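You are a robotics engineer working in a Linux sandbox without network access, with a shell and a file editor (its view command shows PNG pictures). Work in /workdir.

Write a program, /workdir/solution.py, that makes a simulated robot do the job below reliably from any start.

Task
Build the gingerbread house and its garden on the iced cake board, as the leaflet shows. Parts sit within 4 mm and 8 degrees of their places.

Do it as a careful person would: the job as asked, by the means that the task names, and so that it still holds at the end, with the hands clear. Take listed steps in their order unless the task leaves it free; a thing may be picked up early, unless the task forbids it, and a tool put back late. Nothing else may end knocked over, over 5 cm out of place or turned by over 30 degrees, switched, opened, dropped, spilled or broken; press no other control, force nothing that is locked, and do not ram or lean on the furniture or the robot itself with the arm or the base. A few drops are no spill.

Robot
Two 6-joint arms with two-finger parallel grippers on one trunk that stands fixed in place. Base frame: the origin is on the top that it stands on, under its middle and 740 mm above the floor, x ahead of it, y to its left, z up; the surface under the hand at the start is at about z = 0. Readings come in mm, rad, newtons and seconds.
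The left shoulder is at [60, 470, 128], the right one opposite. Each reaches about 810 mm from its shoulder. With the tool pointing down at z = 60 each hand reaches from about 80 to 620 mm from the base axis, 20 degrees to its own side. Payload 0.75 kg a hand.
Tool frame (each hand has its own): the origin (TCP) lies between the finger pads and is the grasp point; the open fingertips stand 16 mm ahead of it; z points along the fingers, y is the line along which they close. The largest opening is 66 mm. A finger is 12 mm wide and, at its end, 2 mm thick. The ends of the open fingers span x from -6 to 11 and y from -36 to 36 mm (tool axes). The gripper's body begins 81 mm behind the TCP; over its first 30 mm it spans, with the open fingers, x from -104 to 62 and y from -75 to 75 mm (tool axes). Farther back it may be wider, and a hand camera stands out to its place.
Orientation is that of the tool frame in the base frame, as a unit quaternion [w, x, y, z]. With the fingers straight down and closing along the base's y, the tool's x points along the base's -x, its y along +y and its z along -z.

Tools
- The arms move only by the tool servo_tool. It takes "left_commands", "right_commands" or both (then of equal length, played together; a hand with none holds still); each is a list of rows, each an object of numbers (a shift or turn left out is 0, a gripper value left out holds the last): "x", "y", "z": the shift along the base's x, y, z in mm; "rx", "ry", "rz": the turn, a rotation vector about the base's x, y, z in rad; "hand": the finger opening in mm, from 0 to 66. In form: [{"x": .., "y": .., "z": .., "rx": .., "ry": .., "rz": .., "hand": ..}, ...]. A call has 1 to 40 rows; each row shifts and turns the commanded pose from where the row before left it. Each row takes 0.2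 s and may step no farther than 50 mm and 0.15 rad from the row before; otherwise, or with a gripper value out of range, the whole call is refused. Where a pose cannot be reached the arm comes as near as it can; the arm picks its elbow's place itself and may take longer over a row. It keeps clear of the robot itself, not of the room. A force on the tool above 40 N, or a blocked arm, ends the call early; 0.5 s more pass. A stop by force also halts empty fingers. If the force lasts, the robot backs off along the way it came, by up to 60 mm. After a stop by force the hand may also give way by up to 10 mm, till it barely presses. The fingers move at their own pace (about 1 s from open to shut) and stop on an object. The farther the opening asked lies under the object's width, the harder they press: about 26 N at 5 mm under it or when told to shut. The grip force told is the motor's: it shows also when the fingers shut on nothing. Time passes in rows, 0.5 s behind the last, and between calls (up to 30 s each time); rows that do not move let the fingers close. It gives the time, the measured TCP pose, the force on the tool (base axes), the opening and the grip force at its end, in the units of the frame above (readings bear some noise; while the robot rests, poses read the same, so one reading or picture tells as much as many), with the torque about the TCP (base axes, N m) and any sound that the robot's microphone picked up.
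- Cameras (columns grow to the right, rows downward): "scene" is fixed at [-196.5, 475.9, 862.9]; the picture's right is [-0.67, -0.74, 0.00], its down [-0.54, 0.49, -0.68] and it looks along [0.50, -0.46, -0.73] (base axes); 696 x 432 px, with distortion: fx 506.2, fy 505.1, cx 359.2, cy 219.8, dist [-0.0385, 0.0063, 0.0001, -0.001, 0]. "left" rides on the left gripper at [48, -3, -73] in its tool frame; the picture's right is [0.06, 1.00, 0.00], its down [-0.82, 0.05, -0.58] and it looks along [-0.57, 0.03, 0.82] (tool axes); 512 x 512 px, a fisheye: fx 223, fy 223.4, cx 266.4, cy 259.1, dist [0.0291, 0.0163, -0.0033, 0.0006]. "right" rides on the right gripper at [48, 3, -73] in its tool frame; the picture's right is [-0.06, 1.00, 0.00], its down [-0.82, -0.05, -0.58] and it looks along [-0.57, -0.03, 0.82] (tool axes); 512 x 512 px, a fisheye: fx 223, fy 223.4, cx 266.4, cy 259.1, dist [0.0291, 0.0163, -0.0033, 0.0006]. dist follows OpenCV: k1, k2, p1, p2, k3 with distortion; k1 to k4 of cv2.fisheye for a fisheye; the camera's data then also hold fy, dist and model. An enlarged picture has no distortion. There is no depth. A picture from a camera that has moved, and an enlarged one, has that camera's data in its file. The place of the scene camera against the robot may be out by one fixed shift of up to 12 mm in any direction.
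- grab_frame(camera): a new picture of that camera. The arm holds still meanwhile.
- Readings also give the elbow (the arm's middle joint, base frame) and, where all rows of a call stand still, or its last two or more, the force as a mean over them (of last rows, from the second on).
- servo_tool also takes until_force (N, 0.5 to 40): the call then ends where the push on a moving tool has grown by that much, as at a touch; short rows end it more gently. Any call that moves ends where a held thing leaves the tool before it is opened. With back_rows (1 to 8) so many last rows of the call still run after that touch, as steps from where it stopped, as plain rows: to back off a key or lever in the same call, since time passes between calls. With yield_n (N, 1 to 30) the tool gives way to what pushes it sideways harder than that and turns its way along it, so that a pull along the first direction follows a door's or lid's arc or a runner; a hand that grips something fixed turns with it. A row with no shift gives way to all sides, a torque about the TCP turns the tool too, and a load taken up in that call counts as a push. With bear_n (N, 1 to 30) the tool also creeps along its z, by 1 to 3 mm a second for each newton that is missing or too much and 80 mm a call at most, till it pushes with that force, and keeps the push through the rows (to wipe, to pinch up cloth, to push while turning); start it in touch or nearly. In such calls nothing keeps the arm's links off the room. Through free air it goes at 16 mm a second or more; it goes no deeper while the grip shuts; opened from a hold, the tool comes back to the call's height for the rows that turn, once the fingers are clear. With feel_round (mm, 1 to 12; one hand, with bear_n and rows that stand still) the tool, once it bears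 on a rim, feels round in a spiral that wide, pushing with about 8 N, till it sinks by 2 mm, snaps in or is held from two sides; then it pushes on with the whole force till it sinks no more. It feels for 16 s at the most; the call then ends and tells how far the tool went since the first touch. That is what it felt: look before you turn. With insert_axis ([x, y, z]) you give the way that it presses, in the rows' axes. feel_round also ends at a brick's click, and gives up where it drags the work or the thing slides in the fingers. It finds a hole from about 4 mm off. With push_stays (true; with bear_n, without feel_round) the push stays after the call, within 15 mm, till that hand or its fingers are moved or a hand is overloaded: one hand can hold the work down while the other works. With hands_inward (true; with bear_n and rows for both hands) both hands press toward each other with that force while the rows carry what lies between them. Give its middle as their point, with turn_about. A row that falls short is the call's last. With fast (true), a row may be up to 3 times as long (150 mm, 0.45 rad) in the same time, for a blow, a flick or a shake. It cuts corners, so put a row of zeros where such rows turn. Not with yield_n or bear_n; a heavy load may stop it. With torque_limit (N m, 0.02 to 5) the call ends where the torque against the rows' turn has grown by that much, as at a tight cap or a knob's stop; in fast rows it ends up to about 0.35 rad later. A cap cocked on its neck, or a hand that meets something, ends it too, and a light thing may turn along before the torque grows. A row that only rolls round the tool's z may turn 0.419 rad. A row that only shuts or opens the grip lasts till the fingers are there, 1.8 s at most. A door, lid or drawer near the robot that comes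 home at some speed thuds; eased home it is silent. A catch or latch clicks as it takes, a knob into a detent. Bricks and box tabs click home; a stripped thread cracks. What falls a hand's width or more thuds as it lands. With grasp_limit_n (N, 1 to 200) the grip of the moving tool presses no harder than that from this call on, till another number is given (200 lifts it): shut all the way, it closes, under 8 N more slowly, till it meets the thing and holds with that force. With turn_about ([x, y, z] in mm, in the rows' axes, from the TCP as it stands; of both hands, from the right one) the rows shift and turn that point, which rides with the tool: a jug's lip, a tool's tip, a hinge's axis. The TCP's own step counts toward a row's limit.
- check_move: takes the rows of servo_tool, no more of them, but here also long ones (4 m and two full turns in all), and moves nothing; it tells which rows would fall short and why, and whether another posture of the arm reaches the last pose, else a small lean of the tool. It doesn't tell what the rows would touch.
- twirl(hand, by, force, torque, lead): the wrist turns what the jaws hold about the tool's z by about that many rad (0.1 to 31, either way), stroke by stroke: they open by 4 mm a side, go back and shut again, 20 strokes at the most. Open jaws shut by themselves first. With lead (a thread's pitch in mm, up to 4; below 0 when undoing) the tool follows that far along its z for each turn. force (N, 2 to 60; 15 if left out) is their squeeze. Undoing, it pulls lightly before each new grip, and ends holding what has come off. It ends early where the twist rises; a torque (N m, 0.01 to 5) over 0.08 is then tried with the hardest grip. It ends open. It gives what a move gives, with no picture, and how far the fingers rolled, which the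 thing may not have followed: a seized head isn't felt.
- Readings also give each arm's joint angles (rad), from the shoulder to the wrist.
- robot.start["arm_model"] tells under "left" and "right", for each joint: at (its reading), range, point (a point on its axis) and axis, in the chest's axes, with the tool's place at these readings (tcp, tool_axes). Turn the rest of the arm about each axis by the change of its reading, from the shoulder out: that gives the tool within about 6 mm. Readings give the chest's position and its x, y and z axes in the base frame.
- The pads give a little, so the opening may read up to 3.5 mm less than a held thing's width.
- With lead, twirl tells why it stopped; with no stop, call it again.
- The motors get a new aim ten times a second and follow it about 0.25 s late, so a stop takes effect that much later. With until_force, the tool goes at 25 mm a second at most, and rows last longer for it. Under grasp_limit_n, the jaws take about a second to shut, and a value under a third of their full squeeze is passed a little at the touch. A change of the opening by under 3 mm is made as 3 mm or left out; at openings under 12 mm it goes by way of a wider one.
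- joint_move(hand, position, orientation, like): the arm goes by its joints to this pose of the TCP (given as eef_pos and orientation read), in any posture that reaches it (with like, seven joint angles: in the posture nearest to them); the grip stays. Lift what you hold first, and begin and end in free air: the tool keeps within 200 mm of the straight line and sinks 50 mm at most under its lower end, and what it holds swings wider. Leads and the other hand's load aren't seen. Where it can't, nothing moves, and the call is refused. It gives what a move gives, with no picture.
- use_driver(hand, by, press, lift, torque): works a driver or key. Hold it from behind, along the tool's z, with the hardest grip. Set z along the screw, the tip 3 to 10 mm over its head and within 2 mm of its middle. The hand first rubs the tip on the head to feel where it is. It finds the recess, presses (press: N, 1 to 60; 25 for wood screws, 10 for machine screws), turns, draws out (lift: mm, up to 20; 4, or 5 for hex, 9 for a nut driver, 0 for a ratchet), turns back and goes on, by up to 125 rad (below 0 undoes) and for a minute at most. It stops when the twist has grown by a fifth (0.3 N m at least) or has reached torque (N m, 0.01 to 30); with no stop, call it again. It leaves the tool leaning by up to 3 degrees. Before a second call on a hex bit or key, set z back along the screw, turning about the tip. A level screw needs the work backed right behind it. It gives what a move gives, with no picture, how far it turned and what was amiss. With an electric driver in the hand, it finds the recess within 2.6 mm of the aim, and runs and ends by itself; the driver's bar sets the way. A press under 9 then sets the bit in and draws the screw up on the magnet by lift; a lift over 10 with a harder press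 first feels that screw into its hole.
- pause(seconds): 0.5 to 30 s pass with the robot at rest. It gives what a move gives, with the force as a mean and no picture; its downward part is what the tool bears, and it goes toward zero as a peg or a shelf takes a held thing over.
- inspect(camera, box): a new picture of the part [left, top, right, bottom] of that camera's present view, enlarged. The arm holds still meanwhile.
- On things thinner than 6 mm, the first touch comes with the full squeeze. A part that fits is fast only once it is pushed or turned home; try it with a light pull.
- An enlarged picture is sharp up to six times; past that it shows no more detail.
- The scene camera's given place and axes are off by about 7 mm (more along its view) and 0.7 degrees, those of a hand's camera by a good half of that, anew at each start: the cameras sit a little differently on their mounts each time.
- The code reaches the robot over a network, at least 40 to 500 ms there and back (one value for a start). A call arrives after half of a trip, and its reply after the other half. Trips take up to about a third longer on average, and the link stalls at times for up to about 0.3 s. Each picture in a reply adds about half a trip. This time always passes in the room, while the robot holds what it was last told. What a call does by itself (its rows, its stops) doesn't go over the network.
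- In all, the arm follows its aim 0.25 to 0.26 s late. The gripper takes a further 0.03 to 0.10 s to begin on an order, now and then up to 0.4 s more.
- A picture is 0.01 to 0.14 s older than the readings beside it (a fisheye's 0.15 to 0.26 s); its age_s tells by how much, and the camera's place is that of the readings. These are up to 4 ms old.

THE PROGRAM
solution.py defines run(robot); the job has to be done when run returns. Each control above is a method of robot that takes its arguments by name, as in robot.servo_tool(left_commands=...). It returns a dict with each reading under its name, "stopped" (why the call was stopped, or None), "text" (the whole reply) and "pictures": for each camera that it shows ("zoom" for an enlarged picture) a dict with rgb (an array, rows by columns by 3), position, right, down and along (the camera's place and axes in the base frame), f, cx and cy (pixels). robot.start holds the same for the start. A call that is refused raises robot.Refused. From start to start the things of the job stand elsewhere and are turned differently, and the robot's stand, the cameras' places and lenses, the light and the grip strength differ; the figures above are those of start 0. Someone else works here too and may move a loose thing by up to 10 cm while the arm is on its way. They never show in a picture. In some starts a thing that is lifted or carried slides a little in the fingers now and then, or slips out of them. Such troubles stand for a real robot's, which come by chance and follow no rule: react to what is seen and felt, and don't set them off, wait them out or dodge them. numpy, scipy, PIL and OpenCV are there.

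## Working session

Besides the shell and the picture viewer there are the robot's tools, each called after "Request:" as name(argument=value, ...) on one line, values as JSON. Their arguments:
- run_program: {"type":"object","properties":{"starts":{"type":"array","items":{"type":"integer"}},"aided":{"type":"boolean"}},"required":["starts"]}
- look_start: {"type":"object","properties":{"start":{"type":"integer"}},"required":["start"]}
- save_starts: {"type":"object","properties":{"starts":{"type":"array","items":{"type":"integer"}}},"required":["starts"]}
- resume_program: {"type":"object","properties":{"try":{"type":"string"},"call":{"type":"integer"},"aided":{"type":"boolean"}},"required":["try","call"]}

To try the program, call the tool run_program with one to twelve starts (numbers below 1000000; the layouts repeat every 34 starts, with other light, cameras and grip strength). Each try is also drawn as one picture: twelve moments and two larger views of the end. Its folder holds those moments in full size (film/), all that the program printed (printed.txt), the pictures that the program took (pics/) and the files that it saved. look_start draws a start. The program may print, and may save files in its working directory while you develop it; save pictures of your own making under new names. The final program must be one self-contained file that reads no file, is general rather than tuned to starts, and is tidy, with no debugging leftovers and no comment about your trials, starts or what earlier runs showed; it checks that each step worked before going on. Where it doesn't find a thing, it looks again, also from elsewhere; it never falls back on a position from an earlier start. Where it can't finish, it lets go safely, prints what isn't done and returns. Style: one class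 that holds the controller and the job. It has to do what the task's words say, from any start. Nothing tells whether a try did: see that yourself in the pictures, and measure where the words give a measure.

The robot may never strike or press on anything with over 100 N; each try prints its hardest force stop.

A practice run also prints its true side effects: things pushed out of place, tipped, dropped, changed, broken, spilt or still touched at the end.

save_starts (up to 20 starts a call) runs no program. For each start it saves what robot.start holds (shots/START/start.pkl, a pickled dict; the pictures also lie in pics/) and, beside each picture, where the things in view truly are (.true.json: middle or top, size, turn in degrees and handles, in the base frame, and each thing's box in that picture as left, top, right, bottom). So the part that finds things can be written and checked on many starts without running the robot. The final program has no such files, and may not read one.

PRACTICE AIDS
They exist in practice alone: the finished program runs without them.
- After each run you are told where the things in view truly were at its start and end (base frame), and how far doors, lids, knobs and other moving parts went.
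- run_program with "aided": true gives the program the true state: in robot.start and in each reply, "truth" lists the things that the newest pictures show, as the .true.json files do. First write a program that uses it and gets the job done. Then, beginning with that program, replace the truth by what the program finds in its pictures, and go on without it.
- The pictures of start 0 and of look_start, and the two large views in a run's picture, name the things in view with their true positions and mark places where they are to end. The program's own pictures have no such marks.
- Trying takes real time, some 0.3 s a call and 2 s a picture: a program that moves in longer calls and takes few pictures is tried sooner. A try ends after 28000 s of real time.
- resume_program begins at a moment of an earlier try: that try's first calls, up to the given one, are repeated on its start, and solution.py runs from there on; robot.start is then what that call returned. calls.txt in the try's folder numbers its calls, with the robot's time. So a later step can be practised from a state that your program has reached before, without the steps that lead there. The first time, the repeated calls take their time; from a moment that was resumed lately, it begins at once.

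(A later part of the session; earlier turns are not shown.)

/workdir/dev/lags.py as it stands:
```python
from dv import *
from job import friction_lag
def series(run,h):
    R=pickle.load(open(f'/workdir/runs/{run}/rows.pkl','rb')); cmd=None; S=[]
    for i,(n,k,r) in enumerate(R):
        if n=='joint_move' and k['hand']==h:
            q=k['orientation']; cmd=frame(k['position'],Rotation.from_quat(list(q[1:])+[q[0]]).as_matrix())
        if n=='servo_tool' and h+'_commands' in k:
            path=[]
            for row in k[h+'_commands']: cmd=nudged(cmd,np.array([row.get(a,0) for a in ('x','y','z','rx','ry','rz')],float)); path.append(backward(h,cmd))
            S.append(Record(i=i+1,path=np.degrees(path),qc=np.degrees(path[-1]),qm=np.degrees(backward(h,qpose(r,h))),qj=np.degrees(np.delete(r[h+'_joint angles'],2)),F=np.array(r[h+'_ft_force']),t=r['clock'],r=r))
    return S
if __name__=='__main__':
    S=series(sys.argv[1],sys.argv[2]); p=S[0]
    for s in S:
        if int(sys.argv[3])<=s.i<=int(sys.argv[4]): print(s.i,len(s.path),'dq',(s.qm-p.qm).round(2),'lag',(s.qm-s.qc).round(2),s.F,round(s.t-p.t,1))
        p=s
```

```bash
cd /workdir; sed -n '/ROUTE wall/,$p' runs/011_start2/log.txt | cut -c1-170 | head -150
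```

```text
[127 294s] ROUTE wall [('left', array([ 0.,  0., 46.]), array([ 0.,  0., -1.]))] 1.326550244402821
[127 294s] way right 1 [ 17. -14.  98.  -0.  96.  17.]
[130 300s] way left 1 [ 15.  -4. 119.  -0.  67. -77.]
[133 308s]   see l wall q0.80 ['126/133 0.10'] moved [ 4.8 -2.4  1.7] [ 0.4 -0.2 -0.4]
[134 310s] settle [0.38 0.42 3.42] [-0.17 -0.61 -0.01  0.12  0.1  -0.01]
[135 311s] settle [-0.09 -0.06  0.4 ] [-0.05  0.04 -0.13  0.12  0.23 -0.22]
[136 312s]   see l wall q0.76 ['135/151 0.27'] moved [-0.   0.6  0.8] [ 0.6 -0.1 -0. ]
[137 314s] settle [-0.67  0.02  0.8 ] [ 0.04 -0.36  0.27 -0.01 -0.19  0.14]
[138 315s] settle [0.68 0.13 0.12] [-0.1   0.12 -0.17  0.07  0.08  0.03]
[139 317s] settle [-0.29  0.75 -0.05] [-0.15 -0.06  0.08  0.06  0.   -0.19]
[140 318s] settle [ 0.59 -0.03 -0.11] [ 0.14  0.19 -0.19 -0.28  0.12  0.34]
[142 321s] grasped 5.6 7.0 [-0.22 -0.26  0.35] [0.27 0.04 0.07]
[143 324s] way left 2 [68. 17. 81. -0. 82. 61.]
[144 333s] way right 1 [  40.   39.   46.   44.   97. -129.]
[147 343s]   see l board q0.91 ['265/270 0.31'] moved [ 0.  0. -0.] [-0.  0. -0.]
[147 343s]   see r board q0.95 ['293/303 0.36'] moved [0.2 0.  0. ] [-0. -0.  0.]
[147 343s]   see lr doorway gable q0.62 ['27/35 0.10', '198/233 0.18'] moved [-0. -0.  0.] [ 0. -0. -0.]
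[147 343s]   see lr window gable q0.88 ['68/80 0.15', '112/117 0.14'] moved [ 0.  -0.   0.1] [0.  0.1 0. ]
[147 344s]   see lr wall q0.80 ['110/129 0.40', '127/152 0.20'] moved [ 0.7  0.5 -1.1] [ 0.6 -0.9 -0. ]
[148 347s] settle [ 0.4   0.49 -0.55] [ 0.08  0.11 -0.05 -0.23  0.1   0.23]
[149 350s] settle [ 0.23  0.02 -0.82] [ 0.07  0.11 -0.   -0.16 -0.03  0.21]
[151 351s]   see l board q0.93 ['266/275 0.31'] moved [-0.  0.  0.] [ 0. -0.  0.]
[151 351s]   see r board q0.95 ['295/305 0.35'] moved [0. 0. 0.] [-0. -0.  0.]
[151 352s]   see lr doorway gable q0.58 ['20/28 0.11', '204/235 0.17'] moved [-0.  0.  0.] [0. 0. 0.]
[151 352s]   see lr window gable q0.91 ['80/80 0.14', '106/110 0.15'] moved [ 0. -0.  0.] [ 0. -0.  0.]
[151 352s]   see lr wall q0.74 ['116/132 0.35', '114/152 0.20'] moved [-0.  0.  0.] [ 0.1 -0.   0. ]
[151 352s] hover [ 0.47 -0.53 73.54] [ 0.17 -0.22  0.16]
[152 356s] settle [ 0.39 -0.11 -2.4 ] [ 0.04  0.27  0.07 -0.14 -0.19  0.27]
[153 358s] settle [0.11 0.21 0.36] [-0.08  0.12 -0.23  0.12  0.28 -0.35]
[154 360s] down 71.4 [ 0.13  0.59 71.99] [ 0.11  0.21 -0.25]
[155 362s] down 67.4 [ 0.05  0.45 69.43] [ 0.    0.23 -0.24]
[156 364s] down 63.4 [ 0.28  0.69 66.17] [-0.11  0.13 -0.24]
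[158 365s]   see l board q0.89 ['262/272 0.26'] moved [ 0.  0. -0.] [ 0. -0. -0.]
[158 365s]   see r board q0.96 ['296/306 0.40'] moved [ 0. -0. -0.] [-0. -0.  0.]
[158 365s]   see lr doorway gable q0.59 ['19/24 0.11', '196/233 0.18'] moved [-0. -0.  0.] [0. 0. 0.]
[158 366s]   see lr window gable q0.88 ['83/83 0.13', '101/104 0.17'] moved [-0. -0.  0.] [0. 0. 0.]
[158 366s]   see lr wall q0.71 ['120/132 0.36', '101/138 0.27'] moved [-0.  -0.1 -0. ] [ 0.1 -0.  -0. ]
[160 371s] settle [-0.21  0.63 -3.29] [ 0.06  0.18  0.37 -0.09 -0.35 -0.18]
[161 374s] settle [-0.31 -0.23  2.08] [-0.11 -0.02 -0.35  0.28  0.39 -0.15]
[162 377s] settle [ 0.05  0.33 -0.33] [ 0.05  0.03  0.02 -0.11  0.02  0.16]
[164 378s]   see l board q0.90 ['270/274 0.25'] moved [ 0.  0. -0.] [-0. -0. -0.]
[164 378s]   see r board q0.96 ['286/299 0.35'] moved [0. 0. 0.] [-0. -0.  0.]
[164 379s]   see lr doorway gable q0.62 ['18/26 0.12', '197/233 0.15'] moved [-0.1 -0.   0. ] [ 0.  0. -0.]
[164 379s]   see lr window gable q0.90 ['78/78 0.16', '106/110 0.12'] moved [ 0.1 -0.   0.2] [ 0.  -0.   0.1]
[164 379s]   see lr wall q0.75 ['120/133 0.48', '117/154 0.22'] moved [ 0.  -0.   0.1] [ 0.  -0.1 -0. ]
[164 379s] hover [ 0.3   0.06 74.33] [ 0.01 -0.31  0.08]
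[165 382s] down 70.3 [ 0.45 -0.1  72.13] [-0.14 -0.28  0.08]
[166 384s] down 66.3 [ 0.49 -0.14 68.87] [-0.25 -0.26  0.09]
[168 385s]   see l board q0.91 ['264/275 0.26'] moved [0. 0. 0.] [ 0. -0. -0.]
[168 385s]   see r board q0.97 ['293/304 0.38'] moved [0. 0. 0.] [-0. -0.  0.]
[168 385s]   see lr doorway gable q0.61 ['22/27 0.09', '198/229 0.16'] moved [-0. -0.  0.] [-0.  0. -0.]
[168 385s]   see lr window gable q0.83 ['64/85 1.30', '96/100 0.26'] moved [ 0. -0. -0.] [-0.  0.  0.]
[168 386s]   see lr wall q0.70 ['117/132 0.37', '106/143 0.23'] moved [-0.1 -0.1  0.1] [ 0. -0.  0.]
[170 391s] settle [-0.33 -0.43  1.26] [ 0.07 -0.12 -0.06  0.    0.02  0.15]
[171 394s] settle [1.03 0.   1.27] [-0.06 -0.13 -0.04 -0.1  -0.02  0.04]
[172 397s] settle [ 0.45 -0.15  1.69] [-0.05 -0.12 -0.15  0.01  0.12  0.04]
[173 399s] settle [-0.14 -0.4   0.42] [-0.05 -0.11  0.1   0.17 -0.17 -0.  ]
[174 402s] settle [0.21 0.16 0.3 ] [-0.01 -0.04  0.01 -0.03  0.01 -0.27]
[176 404s]   see l board q0.93 ['262/274 0.29'] moved [0. 0. 0.] [ 0. -0. -0.]
[176 404s]   see r board q0.98 ['293/308 0.36'] moved [ 0. -0.  0.] [-0. -0.  0.]
[176 404s]   see lr doorway gable q0.62 ['19/26 0.11', '202/236 0.17'] moved [-0.  -0.   0.1] [-0.   0.  -0.1]
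[176 404s]   see lr window gable q0.88 ['71/83 0.09', '108/112 0.13'] moved [-0.2  0.1  0.2] [ 0.1  0.8 -0. ]
[176 404s]   see lr wall q0.77 ['118/133 0.39', '116/151 0.20'] moved [-0.  -0.   0.1] [ 0. -0. -0.]
[176 404s] hover [ 0.13 -0.36 75.1 ] [-0.11 -0.25 -0.13]
[177 407s] down 71.1 [-0.33  0.64 70.27] [-0.04 -0.08 -0.12]
[178 408s] down 67.1 [ 0.2  -0.11 68.03] [-0.27 -0.17 -0.12]
[179 410s] down 63.1 [ 0.25  0.58 64.46] [-0.15 -0.17 -0.12]
[180 412s] down 59.1 [ 0.17  0.56 60.2 ] [-0.14 -0.05 -0.11]
[181 413s] down 55.1 [-0.    0.72 55.53] [-0.14 -0.05  0.  ]
[182 415s] down 51.1 [ 0.32  0.57 52.26] [-0.13 -0.04  0.01]
[183 417s] down 47.1 [ 0.45  0.9  49.09] [-0.25 -0.14  0.01]
[184 418s] down 43.1 [ 0.17  1.36 45.  ] [-0.13 -0.04  0.01]
[185 420s] down 39.1 [ 0.89  0.98 41.13] [-0.25 -0.14 -0.1 ]
[186 422s] down 35.1 [ 0.71  0.8  36.65] [-0.24 -0.14  0.02]
[187 423s] down 31.1 [ 1.02  0.63 33.66] [-0.24 -0.14 -0.09]
[189 425s]   see l board q0.92 ['240/246 0.31'] moved [0. 0. 0.] [ 0. -0. -0.]
[189 425s]   see r board q0.96 ['324/335 0.40'] moved [-0.  0. -0.] [ 0. -0. -0.]
[189 425s]   see lr doorway gable q0.72 ['3/3 0.19', '192/241 0.11'] moved [-0.   0.  -0.1] [-0.  0.  0.]
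[189 425s]   see lr window gable q0.82 ['96/99 0.14', '92/96 0.20'] moved [-0.2  0.1 -0.1] [ 0.  -0.1 -0. ]
[189 425s]   see lr wall q0.63 ['101/119 0.45', '84/101 0.40'] moved [-0.1 -0.1  0. ] [-0. -0. -0.]
[191 433s] settle [-0.54 -0.29  0.61] [ 0.09  0.12 -0.3  -0.01  0.31  0.23]
[192 436s] settle [-0.04 -0.18  0.72] [ 0.09  0.08 -0.26 -0.13  0.26  0.36]
[194 437s]   see l board q0.88 ['267/274 0.30'] moved [ 0.  0. -0.] [-0.  0. -0.]
[194 437s]   see r board q0.96 ['297/307 0.38'] moved [0. 0. 0.] [-0. -0.  0.]
[194 437s]   see lr doorway gable q0.58 ['21/30 0.12', '198/237 0.17'] moved [0.1 0.4 0. ] [ 0. -0.  0.]
[194 437s]   see lr window gable q0.87 ['79/79 0.12', '106/110 0.16'] moved [0.2 0.2 0.2] [-0.  -0.4  0. ]
[194 438s]   see lr wall q0.72 ['123/133 0.45', '120/153 0.21'] moved [ 0.  -0.1  0.1] [ 0.1 -0.3 -0. ]
[194 438s] hover [ 0.38 -0.57 75.49] [ 0.25 -0.51  0.07]
[195 441s] settle [ 0.07  0.51 -0.71] [-0.01  0.18 -0.13 -0.03  0.2  -0.46]
[196 444s] settle [ 0.46 -0.18 -1.27] [-0.09  0.16  0.01  0.08 -0.13  0.01]
[197 446s] settle [ 0.07 -0.31  0.14] [-0.03  0.11 -0.18  0.07  0.12 -0.16]
[198 448s] down 71.1 [-0.5   1.08 70.64] [ 0.24  0.07 -0.12]
[199 449s] down 67.1 [ 0.    0.38 68.78] [-0.12 -0.03 -0.12]
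[200 451s] down 63.1 [ 0.21  0.11 65.7 ] [-0.23 -0.03 -0.11]
[202 452s]   see l board q0.94 ['266/273 0.27'] moved [ 0.  0. -0.] [-0. -0. -0.]
[202 452s]   see r board q0.96 ['293/306 0.39'] moved [0. 0. 0.] [-0. -0.  0.]
[202 453s]   see lr doorway gable q0.60 ['19/25 0.08', '202/234 0.16'] moved [-0. -0.  0.] [-0. -0. -0.]
[202 453s]   see lr window gable q0.88 ['86/86 0.16', '99/105 0.15'] moved [ 0. -0.  0.] [-0. -0.  0.]
[202 453s]   see lr wall q0.71 ['116/132 0.33', '96/135 0.22'] moved [-0.  -0.1  0.1] [ 0. -0.  0.]
[204 458s] settle [ 0.23  0.07 -1.31] [-0.04  0.19 -0.03  0.02 -0.01 -0.16]
[205 460s] settle [-0.35  0.4  -2.32] [ 0.15  0.11  0.28 -0.23 -0.25  0.3 ]
[206 462s] settle [ 0.46 -0.08 -0.4 ] [-0.03  0.06 -0.01 -0.03 -0.06 -0.03]
[207 465s] settle [ 0.15 -0.56  1.21] [-0.06  0.02 -0.26  0.13  0.18  0.04]
[208 468s] settle [0.37 0.07 0.3 ] [-0.03 -0.   -0.05 -0.03  0.04  0.08]
[210 469s]   see l board q0.91 ['264/271 0.29'] moved [0. 0. 0.] [ 0.  0. -0.]
[210 469s]   see r board q0.96 ['293/304 0.37'] moved [0. 0. 0.] [-0.  0.  0.]
[210 470s]   see lr doorway gable q0.62 ['19/29 0.10', '202/234 0.14'] moved [-0.  0.  0.] [-0.  0. -0.]
[210 470s]   see lr window gable q0.91 ['81/81 0.12', '108/111 0.16'] moved [0. 0. 0.] [ 0. -0.  0.]
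[210 470s]   see lr wall q0.78 ['116/132 0.38', '113/153 0.21'] moved [-0.  -0.1  0.2] [-0. -0. -0.]
[210 470s] hover [ 0.45 -0.41 74.78] [-0.05 -0.14  0.16]
[211 473s] settle [ 0.14 -0.14 -0.7 ] [-0.03  0.07  0.03  0.05 -0.1   0.1 ]
[212 475s] down 70.3 [ 0.06  0.1  70.66] [-0.24  0.07  0.14]
[213 476s] down 66.3 [-0.03  0.24 67.58] [-0.24  0.07  0.15]
[214 478s] down 62.3 [ 0.09  0.86 64.12] [-0.35  0.09  0.26]
[215 480s] down 58.3 [ 0.21  0.88 60.94] [-0.47 -0.02  0.27]
[217 481s]   see l board q0.91 ['266/272 0.27'] moved [0. 0. 0.] [ 0. -0. -0.]
[217 481s]   see r board q0.95 ['294/307 0.38'] moved [0. 0. 0.] [-0.  0.  0.]
[217 481s]   see lr doorway gable q0.60 ['15/20 0.08', '203/235 0.16'] moved [ 0. -0.  0.] [-0. -0.  0.]
[217 482s]   see lr window gable q0.87 ['85/85 0.19', '98/103 0.23'] moved [-0. -0.  0.] [0. 0. 0.]
[217 482s]   see lr wall q0.66 ['116/129 0.36', '96/130 0.25'] moved [-0. -0.  0.] [ 0. -0. -0.]
Traceback (most recent call last):
  File "solution.py", line 1476, in run
    if c: b.put(c[0],place,entry)
          ~~~~~^^^^^^^^^^^^^^^^^^
  File "solution.py", line 1411, in put
    self.fit(self.hands[route[-1].hand], goal, short, entry)
    ~~~~~~~~^^^^^^^^^^^^^^^^^^^^^^^^^^^^^^^^^^^^^^^^^^^^^^^^
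  File "solution.py", line 1387, in fit
    raise RuntimeError('the %s does not go in' % part.name)
RuntimeError: the wall does not go in
```

```bash
cd /workdir; cat tmp/montage.py; python3 tmp/montage.py tmp/m.jpg 4 0.8 runs/011_start2/v0147l.jpg runs/011_start2/v0147r.jpg runs/011_start2/v0151l.jpg runs/011_start2/v0151r.jpg runs/011_start2/v0158l.jpg runs/011_start2/v0158r.jpg runs/011_start2/v0189l.jpg runs/011_start2/v0189r.jpg; ls -la tmp/m.jpg
```

```text
import sys,cv2,numpy as np
def montage(files,cols,out,scale=1.0,labels=None):
    ims=[cv2.imread(f) if isinstance(f,str) else f for f in files]
    if scale!=1: ims=[cv2.resize(i,None,fx=scale,fy=scale,interpolation=cv2.INTER_AREA if scale<1 else cv2.INTER_CUBIC) for i in ims]
    h=max(i.shape[0] for i in ims);w=max(i.shape[1] for i in ims)
    rows=(len(ims)+cols-1)//cols
    M=np.zeros((rows*h,cols*w,3),np.uint8)
    for k,i in enumerate(ims):
        i=i.copy()
        if labels: cv2.putText(i,str(labels[k]),(4,16),0,0.55,(255,0,255),2)
        M[k//cols*h:k//cols*h+i.shape[0],k%cols*w:k%cols*w+i.shape[1]]=i
    cv2.imwrite(out,M)
if __name__=='__main__':
    out=sys.argv[1];cols=int(sys.argv[2]);sc=float(sys.argv[3]);fs=sys.argv[4:]
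    montage(fs,cols,out,sc,[f.split('/')[-1][:-4] for f in fs])
-rw-r--r-- 1 agent agent 452258 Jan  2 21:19 tmp/m.jpg
```

View /workdir/tmp/m.jpg

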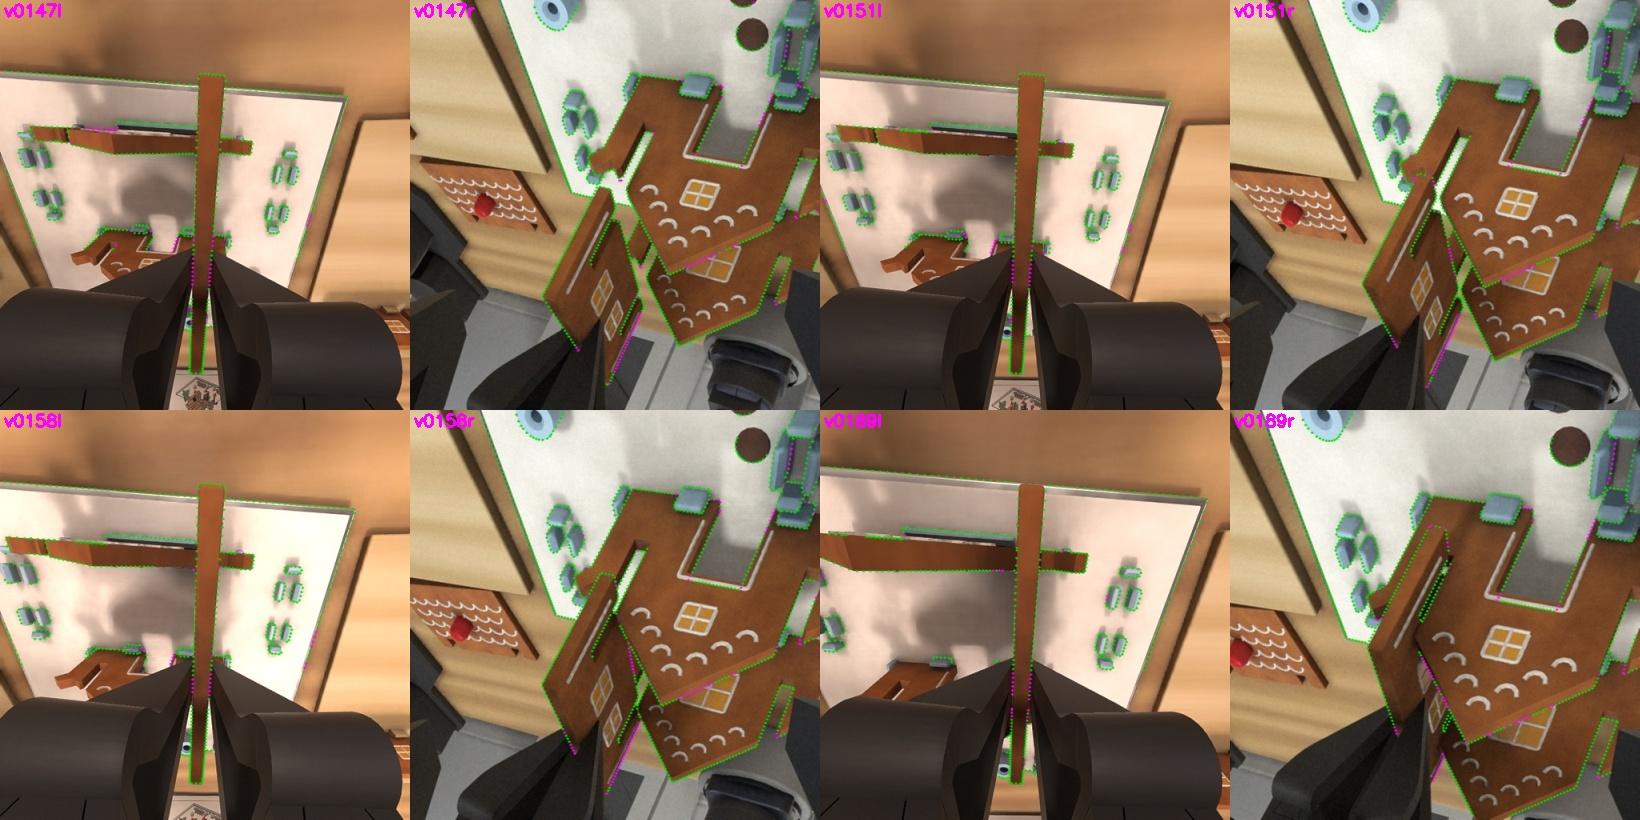

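```bash
cd /workdir/dev; python3 lags.py 011_start2 left 134 218 | cut -c1-150; cat dv.py | head -40
```

```text
134 12 dq [ 0.24  2.67  0.98 -0.4  -3.73  0.44] lag [ 0.06 -0.26 -0.31  0.15  0.46 -0.05] [ 3.1 -2.   6.5] 3.3
135 10 dq [ 0.11  0.65 -0.11 -0.    0.13 -0.21] lag [ 0.06 -0.01 -0.44  0.24  0.67 -0.26] [ 1.4 -2.1  5.9] 2.6
137 9 dq [ 0.47  0.03  0.75 -0.84 -1.08  1.04] lag [ 0.12 -0.38 -0.13  0.19  0.41 -0.06] [ 2.1 -0.9  5.7] 2.7
138 10 dq [-0.14  0.49 -0.43  0.09  0.26 -0.1 ] lag [ 0.01 -0.15 -0.38  0.26  0.55 -0.08] [ 2.  -0.6  5.8] 2.6
139 10 dq [-0.05 -0.18  0.26 -0.01 -0.08 -0.21] lag [-0.12 -0.24 -0.24  0.31  0.53 -0.27] [ 1.6 -2.2  6.9] 2.6
140 10 dq [ 0.29  0.25 -0.27 -0.34  0.12  0.54] lag [ 0.07 -0.04 -0.46  0.01  0.65  0.13] [ 1.8 -1.5  6.5] 2.6
141 7 dq [ 0.04  1.05  1.29 -0.04 -2.33  0.12] lag [ 0.24 -0.08 -0.48 -0.2   0.8   0.47] [ 2.8 -0.5  5.4] 2.0
142 2 dq [-0.02 -0.09  0.44  0.01 -0.61 -0.09] lag [ 0.22 -0.17 -0.04 -0.19  0.19  0.37] [ 4.  -3.5  8. ] 2.1
143 9 dq [-0.13 -2.19 -1.93  0.29  4.23 -0.37] lag [-0.2   1.46  0.59  0.11  0.02  0.09] [-1.8  0.4 -8.7] 2.4
144 40 dq [ 51.96  19.01 -39.16   1.25  19.06 136.64] lag [-0.18  0.35  0.21 -0.12  0.41 -0.04] [-1.3  5.2  0.2] 8.8
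148 10 dq [-0.55  1.19  0.16  0.93 -0.13 -0.34] lag [ 0.25  0.37 -0.51 -0.35  0.85  0.45] [ 0.7 -4.6  5.2] 12.1
149 10 dq [ 0.02 -0.    0.06  0.05 -0.16  0.01] lag [ 0.3   0.45 -0.5  -0.44  0.78  0.59] [ 1.5 -5.1  3.9] 2.5
152 10 dq [-0.05  0.06  0.18  0.1  -0.19  0.04] lag [ 0.32  0.68 -0.43 -0.53  0.6   0.8 ] [ 1.8 -6.   4.5] 3.8
153 10 dq [-0.11 -0.15 -0.3   0.25  0.45 -0.6 ] lag [ 0.22  0.72 -0.68 -0.37  0.94  0.37] [ 1.5 -5.4  6. ] 2.6
154 4 dq [-0.02  0.06  0.57  0.   -0.63 -0.03] lag [ 0.13  0.73 -0.8  -0.27  1.17  0.1 ] [ 1.7 -5.9  5.1] 1.5
155 5 dq [-0.01  0.03  0.46  0.05 -0.59 -0.03] lag [ 0.11  0.62 -0.91 -0.21  1.3   0.07] [ 1.8 -4.   5.4] 1.6
156 5 dq [-0.   -0.03  0.68 -0.05 -0.81 -0.01] lag [ 0.1   0.44 -0.78 -0.25  1.21  0.06] [ 1.1 -3.4  4.8] 1.6
159 7 dq [-0.02  0.1  -1.89  0.09  2.35  0.  ] lag [ 0.14  2.43  0.14 -0.16  0.58  0.09] [-0.3  1.2 -7.8] 3.2
160 9 dq [ 0.2  -0.13  0.82 -0.35 -1.01  0.23] lag [ 0.31  0.86 -0.24 -0.49  0.51  0.3 ] [ 2.3 -9.2  4.2] 2.4
161 10 dq [-0.14 -0.2  -0.73  0.36  0.72  0.05] lag [ 0.18  0.79 -0.71 -0.18  1.    0.2 ] [ 0.7 -4.1  2.8] 2.6
162 10 dq [ 0.17  0.06  0.38 -0.41 -0.38  0.33] lag [ 0.26  0.82 -0.58 -0.38  0.91  0.4 ] [ 0.8 -6.4  4.9] 2.6
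165 5 dq [-0.03 -0.05  0.57 -0.   -0.78 -0.04] lag [ 0.33  0.6  -0.61 -0.56  0.89  0.56] [ 1.3 -5.7  4.6] 2.8
166 5 dq [-0.02  0.05  0.57  0.05 -0.72 -0.04] lag [ 0.29  0.5  -0.6  -0.51  0.89  0.52] [ 0.8 -4.5  4.4] 1.6
169 6 dq [-0.05 -0.02 -1.76  0.25  2.29 -0.05] lag [ 0.29  2.05  0.06 -0.27  0.67  0.47] [-2.3  3.3 -7.9] 2.9
170 9 dq [ 0.06 -0.05  0.46 -0.1  -0.71  0.06] lag [ 0.32  0.7  -0.65 -0.35  0.92  0.51] [ 2.1 -5.   4.4] 2.4
171 10 dq [-0.12 -0.02  0.02 -0.11 -0.06 -0.1 ] lag [ 0.24  0.6  -0.67 -0.45  0.89  0.5 ] [ 2.  -3.1  4.1] 2.7
172 10 dq [ 0.02  0.02 -0.11  0.1   0.14  0.01] lag [ 0.21  0.52 -0.81 -0.41  1.02  0.53] [ 1.2 -4.4  5.2] 2.6
173 10 dq [ 0.    0.    0.25  0.16 -0.3  -0.03] lag [ 0.17  0.44 -0.67 -0.24  0.82  0.52] [ 0.8 -4.4  5.4] 2.6
174 10 dq [ 0.06  0.07 -0.09 -0.21  0.17 -0.25] lag [ 0.18  0.44 -0.69 -0.33  0.87  0.25] [ 1.3 -4.   4.8] 2.5
177 4 dq [ 0.   -0.03  0.99  0.   -0.96  0.1 ] lag [ 0.23  0.29 -0.28 -0.38  0.54  0.27] [ 1.3 -1.8  5.3] 2.6
178 5 dq [-0.02  0.05  0.37  0.   -0.67 -0.03] lag [ 0.2   0.18 -0.47 -0.37  0.59  0.24] [ 1.6 -2.3  4.9] 1.6
179 5 dq [-0.    0.12  0.53 -0.05 -0.54 -0.  ] lag [ 0.19  0.14 -0.48 -0.42  0.76  0.24] [ 1.8 -3.2  5.5] 1.6
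180 5 dq [-0.04  0.22  0.5   0.11 -0.67 -0.07] lag [ 0.14  0.19 -0.52 -0.31  0.79  0.17] [-1.2 -1.5  5.9] 1.6
181 5 dq [ 0.02  0.17  0.67  0.   -0.83  0.12] lag [ 0.14  0.19 -0.37 -0.31  0.66  0.3 ] [ 1.2 -3.7  6.1] 1.6
182 5 dq [-0.03  0.2   0.33  0.   -0.54 -0.03] lag [ 0.11  0.21 -0.54 -0.31  0.82  0.27] [ 1.7 -3.8  4.9] 1.6
183 5 dq [ 0.   -0.02  0.66 -0.05 -0.79  0.  ] lag [ 0.11 -0.01 -0.38 -0.36  0.72  0.28] [ 1.4 -2.8  5.3] 1.7
184 5 dq [-0.01  0.23  0.45  0.05 -0.53 -0.04] lag [ 0.09  0.02 -0.41 -0.3   0.88  0.25] [ 1.6 -3.7  5.1] 1.5
185 5 dq [-0.03  0.19  0.47 -0.05 -0.82 -0.15] lag [ 0.05  0.01 -0.41 -0.35  0.75  0.11] [ 1.4 -3.7  5.3] 1.7
186 5 dq [ 0.03  0.26  0.5   0.01 -0.75  0.13] lag [ 0.08  0.05 -0.38 -0.35  0.68  0.26] [ 2.  -3.8  5.2] 1.6
187 5 dq [-0.02  0.22  0.26  0.   -0.47 -0.15] lag [ 0.05  0.05 -0.58 -0.35  0.88  0.12] [ 0.4 -3.   4.9] 1.6
190 18 dq [ 0.53 -1.42 -6.19 -0.73  8.27  0.99] lag [-0.01  2.43 -0.08 -0.26  0.76  0.38] [-0.4  0.9 -8.7] 5.1
191 10 dq [-0.13 -0.12  0.28  0.41 -0.46 -0.19] lag [ 0.26  0.57 -0.99 -0.33  1.18  0.56] [ 0.6 -5.4  5.5] 2.6
192 10 dq [-0.01 -0.03  0.02 -0.1  -0.04  0.12] lag [ 0.33  0.61 -1.16 -0.46  1.35  0.86] [ 0.8 -3.9  6.1] 2.6
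195 10 dq [-0.3   0.01  0.27  0.4  -0.06 -0.93] lag [ 0.29  0.77 -1.21 -0.45  1.47  0.29] [ 0.1 -2.   4. ] 3.7
196 10 dq [-0.07 -0.    0.12  0.11 -0.32  0.48] lag [ 0.21  0.87 -1.16 -0.36  1.28  0.43] [ 2.4 -5.6  5.9] 2.6
197 10 dq [ 0.06 -0.04 -0.21 -0.    0.25 -0.17] lag [ 0.2   0.93 -1.34 -0.31  1.44  0.27] [ 1.1 -4.7  5.5] 2.6
198 4 dq [ 0.06  0.05  0.8  -0.1  -0.65  0.06] lag [ 0.24  0.91 -1.21 -0.36  1.55  0.23] [ 1.  -4.6  4.9] 1.4
199 5 dq [-0.05 -0.08  0.48  0.05 -0.76 -0.07] lag [ 0.19  0.68 -1.27 -0.32  1.49  0.17] [ 1.4 -3.8  5.3] 1.6
200 5 dq [-0.04  0.1   0.46  0.05 -0.65 -0.06] lag [ 0.15  0.61 -1.35 -0.27  1.53  0.13] [ 0.7 -2.8  5.7] 1.6
203 7 dq [ 0.03 -0.01 -2.21 -0.06  2.58  0.09] lag [ 0.21  2.28 -0.11 -0.31  0.63  0.2 ] [-1.   2.1 -7.9] 2.9
204 10 dq [-0.02  0.04  0.63  0.   -0.67 -0.03] lag [ 0.17  1.08 -1.32 -0.31  1.39  0.16] [ 2.5 -6.3  4.7] 2.6
205 10 dq [ 0.2  -0.06  0.29 -0.25 -0.23  0.46] lag [ 0.34  1.14 -1.03 -0.54  1.15  0.51] [ 2.9 -7.7  4. ] 2.6
206 10 dq [-0.18 -0.05 -0.3   0.2   0.19 -0.32] lag [ 0.26  1.16 -1.13 -0.5   1.16  0.39] [ 2.4 -8.1  4.8] 2.6
207 10 dq [-0.03 -0.03 -0.26  0.16  0.24  0.07] lag [ 0.21  1.17 -1.39 -0.36  1.36  0.43] [ 2.5 -7.6  4.8] 2.6
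208 10 dq [ 0.03 -0.02  0.2  -0.15 -0.13  0.05] lag [ 0.2   1.16 -1.36 -0.43  1.35  0.5 ] [ 2.8 -6.1  4.4] 2.6
211 10 dq [-0.03  0.06  0.09  0.1  -0.1  -0.05] lag [ 0.17  1.23 -1.31 -0.37  1.24  0.58] [ 2.2 -7.4  4.6] 3.8
212 5 dq [-0.05 -0.09  0.86  0.1  -0.97 -0.09] lag [ 0.09  1.02 -1.09 -0.23  1.03  0.57] [ 2.5 -5.6  5.3] 1.6
213 5 dq [ 0.01  0.09  0.47  0.   -0.56 -0.  ] lag [ 0.09  0.95 -1.17 -0.23  1.18  0.57] [ 2.6 -6.6  5.5] 1.6
214 5 dq [-0.07 -0.05  0.76  0.05 -0.81  0.02] lag [ 0.01  0.74 -0.95 -0.17  1.07  0.59] [ 2.3 -5.3  4.6] 1.6
215 5 dq [ 0.02  0.01  0.61 -0.05 -0.77  0.01] lag [ 0.02  0.58 -0.87 -0.22  1.    0.61] [ 1.5 -4.8  5.1] 1.6
218 9 dq [ 0.05 -0.02 -3.23 -0.06  3.61  0.01] lag [ 0.09  2.12  0.09 -0.25  0.36  0.01] [-1.2  2.8 -7.3] 3.6
import sys,os,json,glob,time,pickle
sys.path[:0]=['/workdir/src','/workdir/tmp','/workdir/dev']
from world import *
from montage import montage
np.set_printoptions(precision=2,suppress=True,linewidth=170)
def qpose(r,h):
    q=r[h+'_orientation']; return frame(r[h+'_eef_pos'],Rotation.from_quat(list(q[1:])+[q[0]]).as_matrix())
def logs(run): return pickle.load(open(f'/workdir/runs/{run}/log.pkl','rb'))
def draw(view,lines,s=2,edges=True):
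    im=cv2.resize(view.raw[:,:,::-1],None,fx=s,fy=s,interpolation=cv2.INTER_CUBIC)
    for l in lines:
        if l.view is not view or not len(l.points): continue
        px,n=in_picture(l)
        for k,p in enumerate(px):
            ok=hasattr(l,'found') and l.found[k]
            q=tuple(np.round(((p+.5)*s-.5)*16).astype(int))
            if ok and edges: cv2.line(im,q,tuple(np.round(((l.targets[k]+.5)*s-.5)*16).astype(int)),(0,255,255),1,cv2.LINE_AA,4)
            cv2.circle(im,q,16,(0,200,0) if ok else (255,0,255),-1,cv2.LINE_AA,4)
    return im
def tint_of(pic):
    im=pic['rgb'][40:230,130:400].reshape(-1,3).astype(float); s=im.min(1); ok=(im.max(1)<252)&(s>120)&(im.max(1)/(s+1)<1.25)
    m=np.median(im[ok],0); return m/m[1]
def rectified(v,T,xs,zs,s=4,grid=10,gain=1.0):
    """picture of plane y=0 of frame T; x right, z up"""
    X,Z=np.meshgrid(np.arange(int(xs[0]*s),int(xs[1]*s))/s+.5/s,(np.arange(zs[0]*s,zs[1]*s)/s+.5/s)[::-1])
    im=np.nan_to_num(sample(v.raw.astype(np.float32),project(v,carry(inverse(v.T)@T,np.stack([X,0*X,Z],-1)))))
    im=np.ascontiguousarray((255*(im/255)**(1/gain)).clip(0,255).astype(np.uint8)[:,:,::-1]); o=im.copy()
    for x in range(-(-xs[0]//grid)*grid,xs[1],grid):
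        u=int((x-xs[0])*s); cv2.line(o,(u,0),(u,im.shape[0]),(255,255,0) if x else (0,255,255),1)
        if x%(2*grid)==0: cv2.putText(im,str(x),(u+1,10),0,.35,(0,0,255),1); cv2.putText(o,str(x),(u+1,10),0,.35,(0,0,255),1)
    for z in range(-(-zs[0]//grid)*grid,zs[1],grid):
        u=int((zs[1]-z)*s); cv2.line(o,(0,u),(im.shape[1],u),(255,255,0) if z else (0,255,255),1)
        if z%(2*grid)==0: cv2.putText(im,str(z),(0,u-2),0,.35,(0,0,255),1); cv2.putText(o,str(z),(0,u-2),0,.35,(0,0,255),1)
    return cv2.addWeighted(im,.7,o,.3,0)
def shapefit(make,P,names,b,pairs,scene,reaches=(6,4,3,2,2,2),prior=2.0,verbose=True):
    """things have .kind; make(P)->{kind:body}; scene(view)->things"""
    n=len(b.P); m=len(names); x=np.zeros(n); Pi=np.linalg.inv(b.P); P0=dict(P)
    for reach in reaches:
        base=make(P); alts=[make({**P,k:P[k]+0.02}) for k in names]; maps={}
        for it in b.nodes:
```

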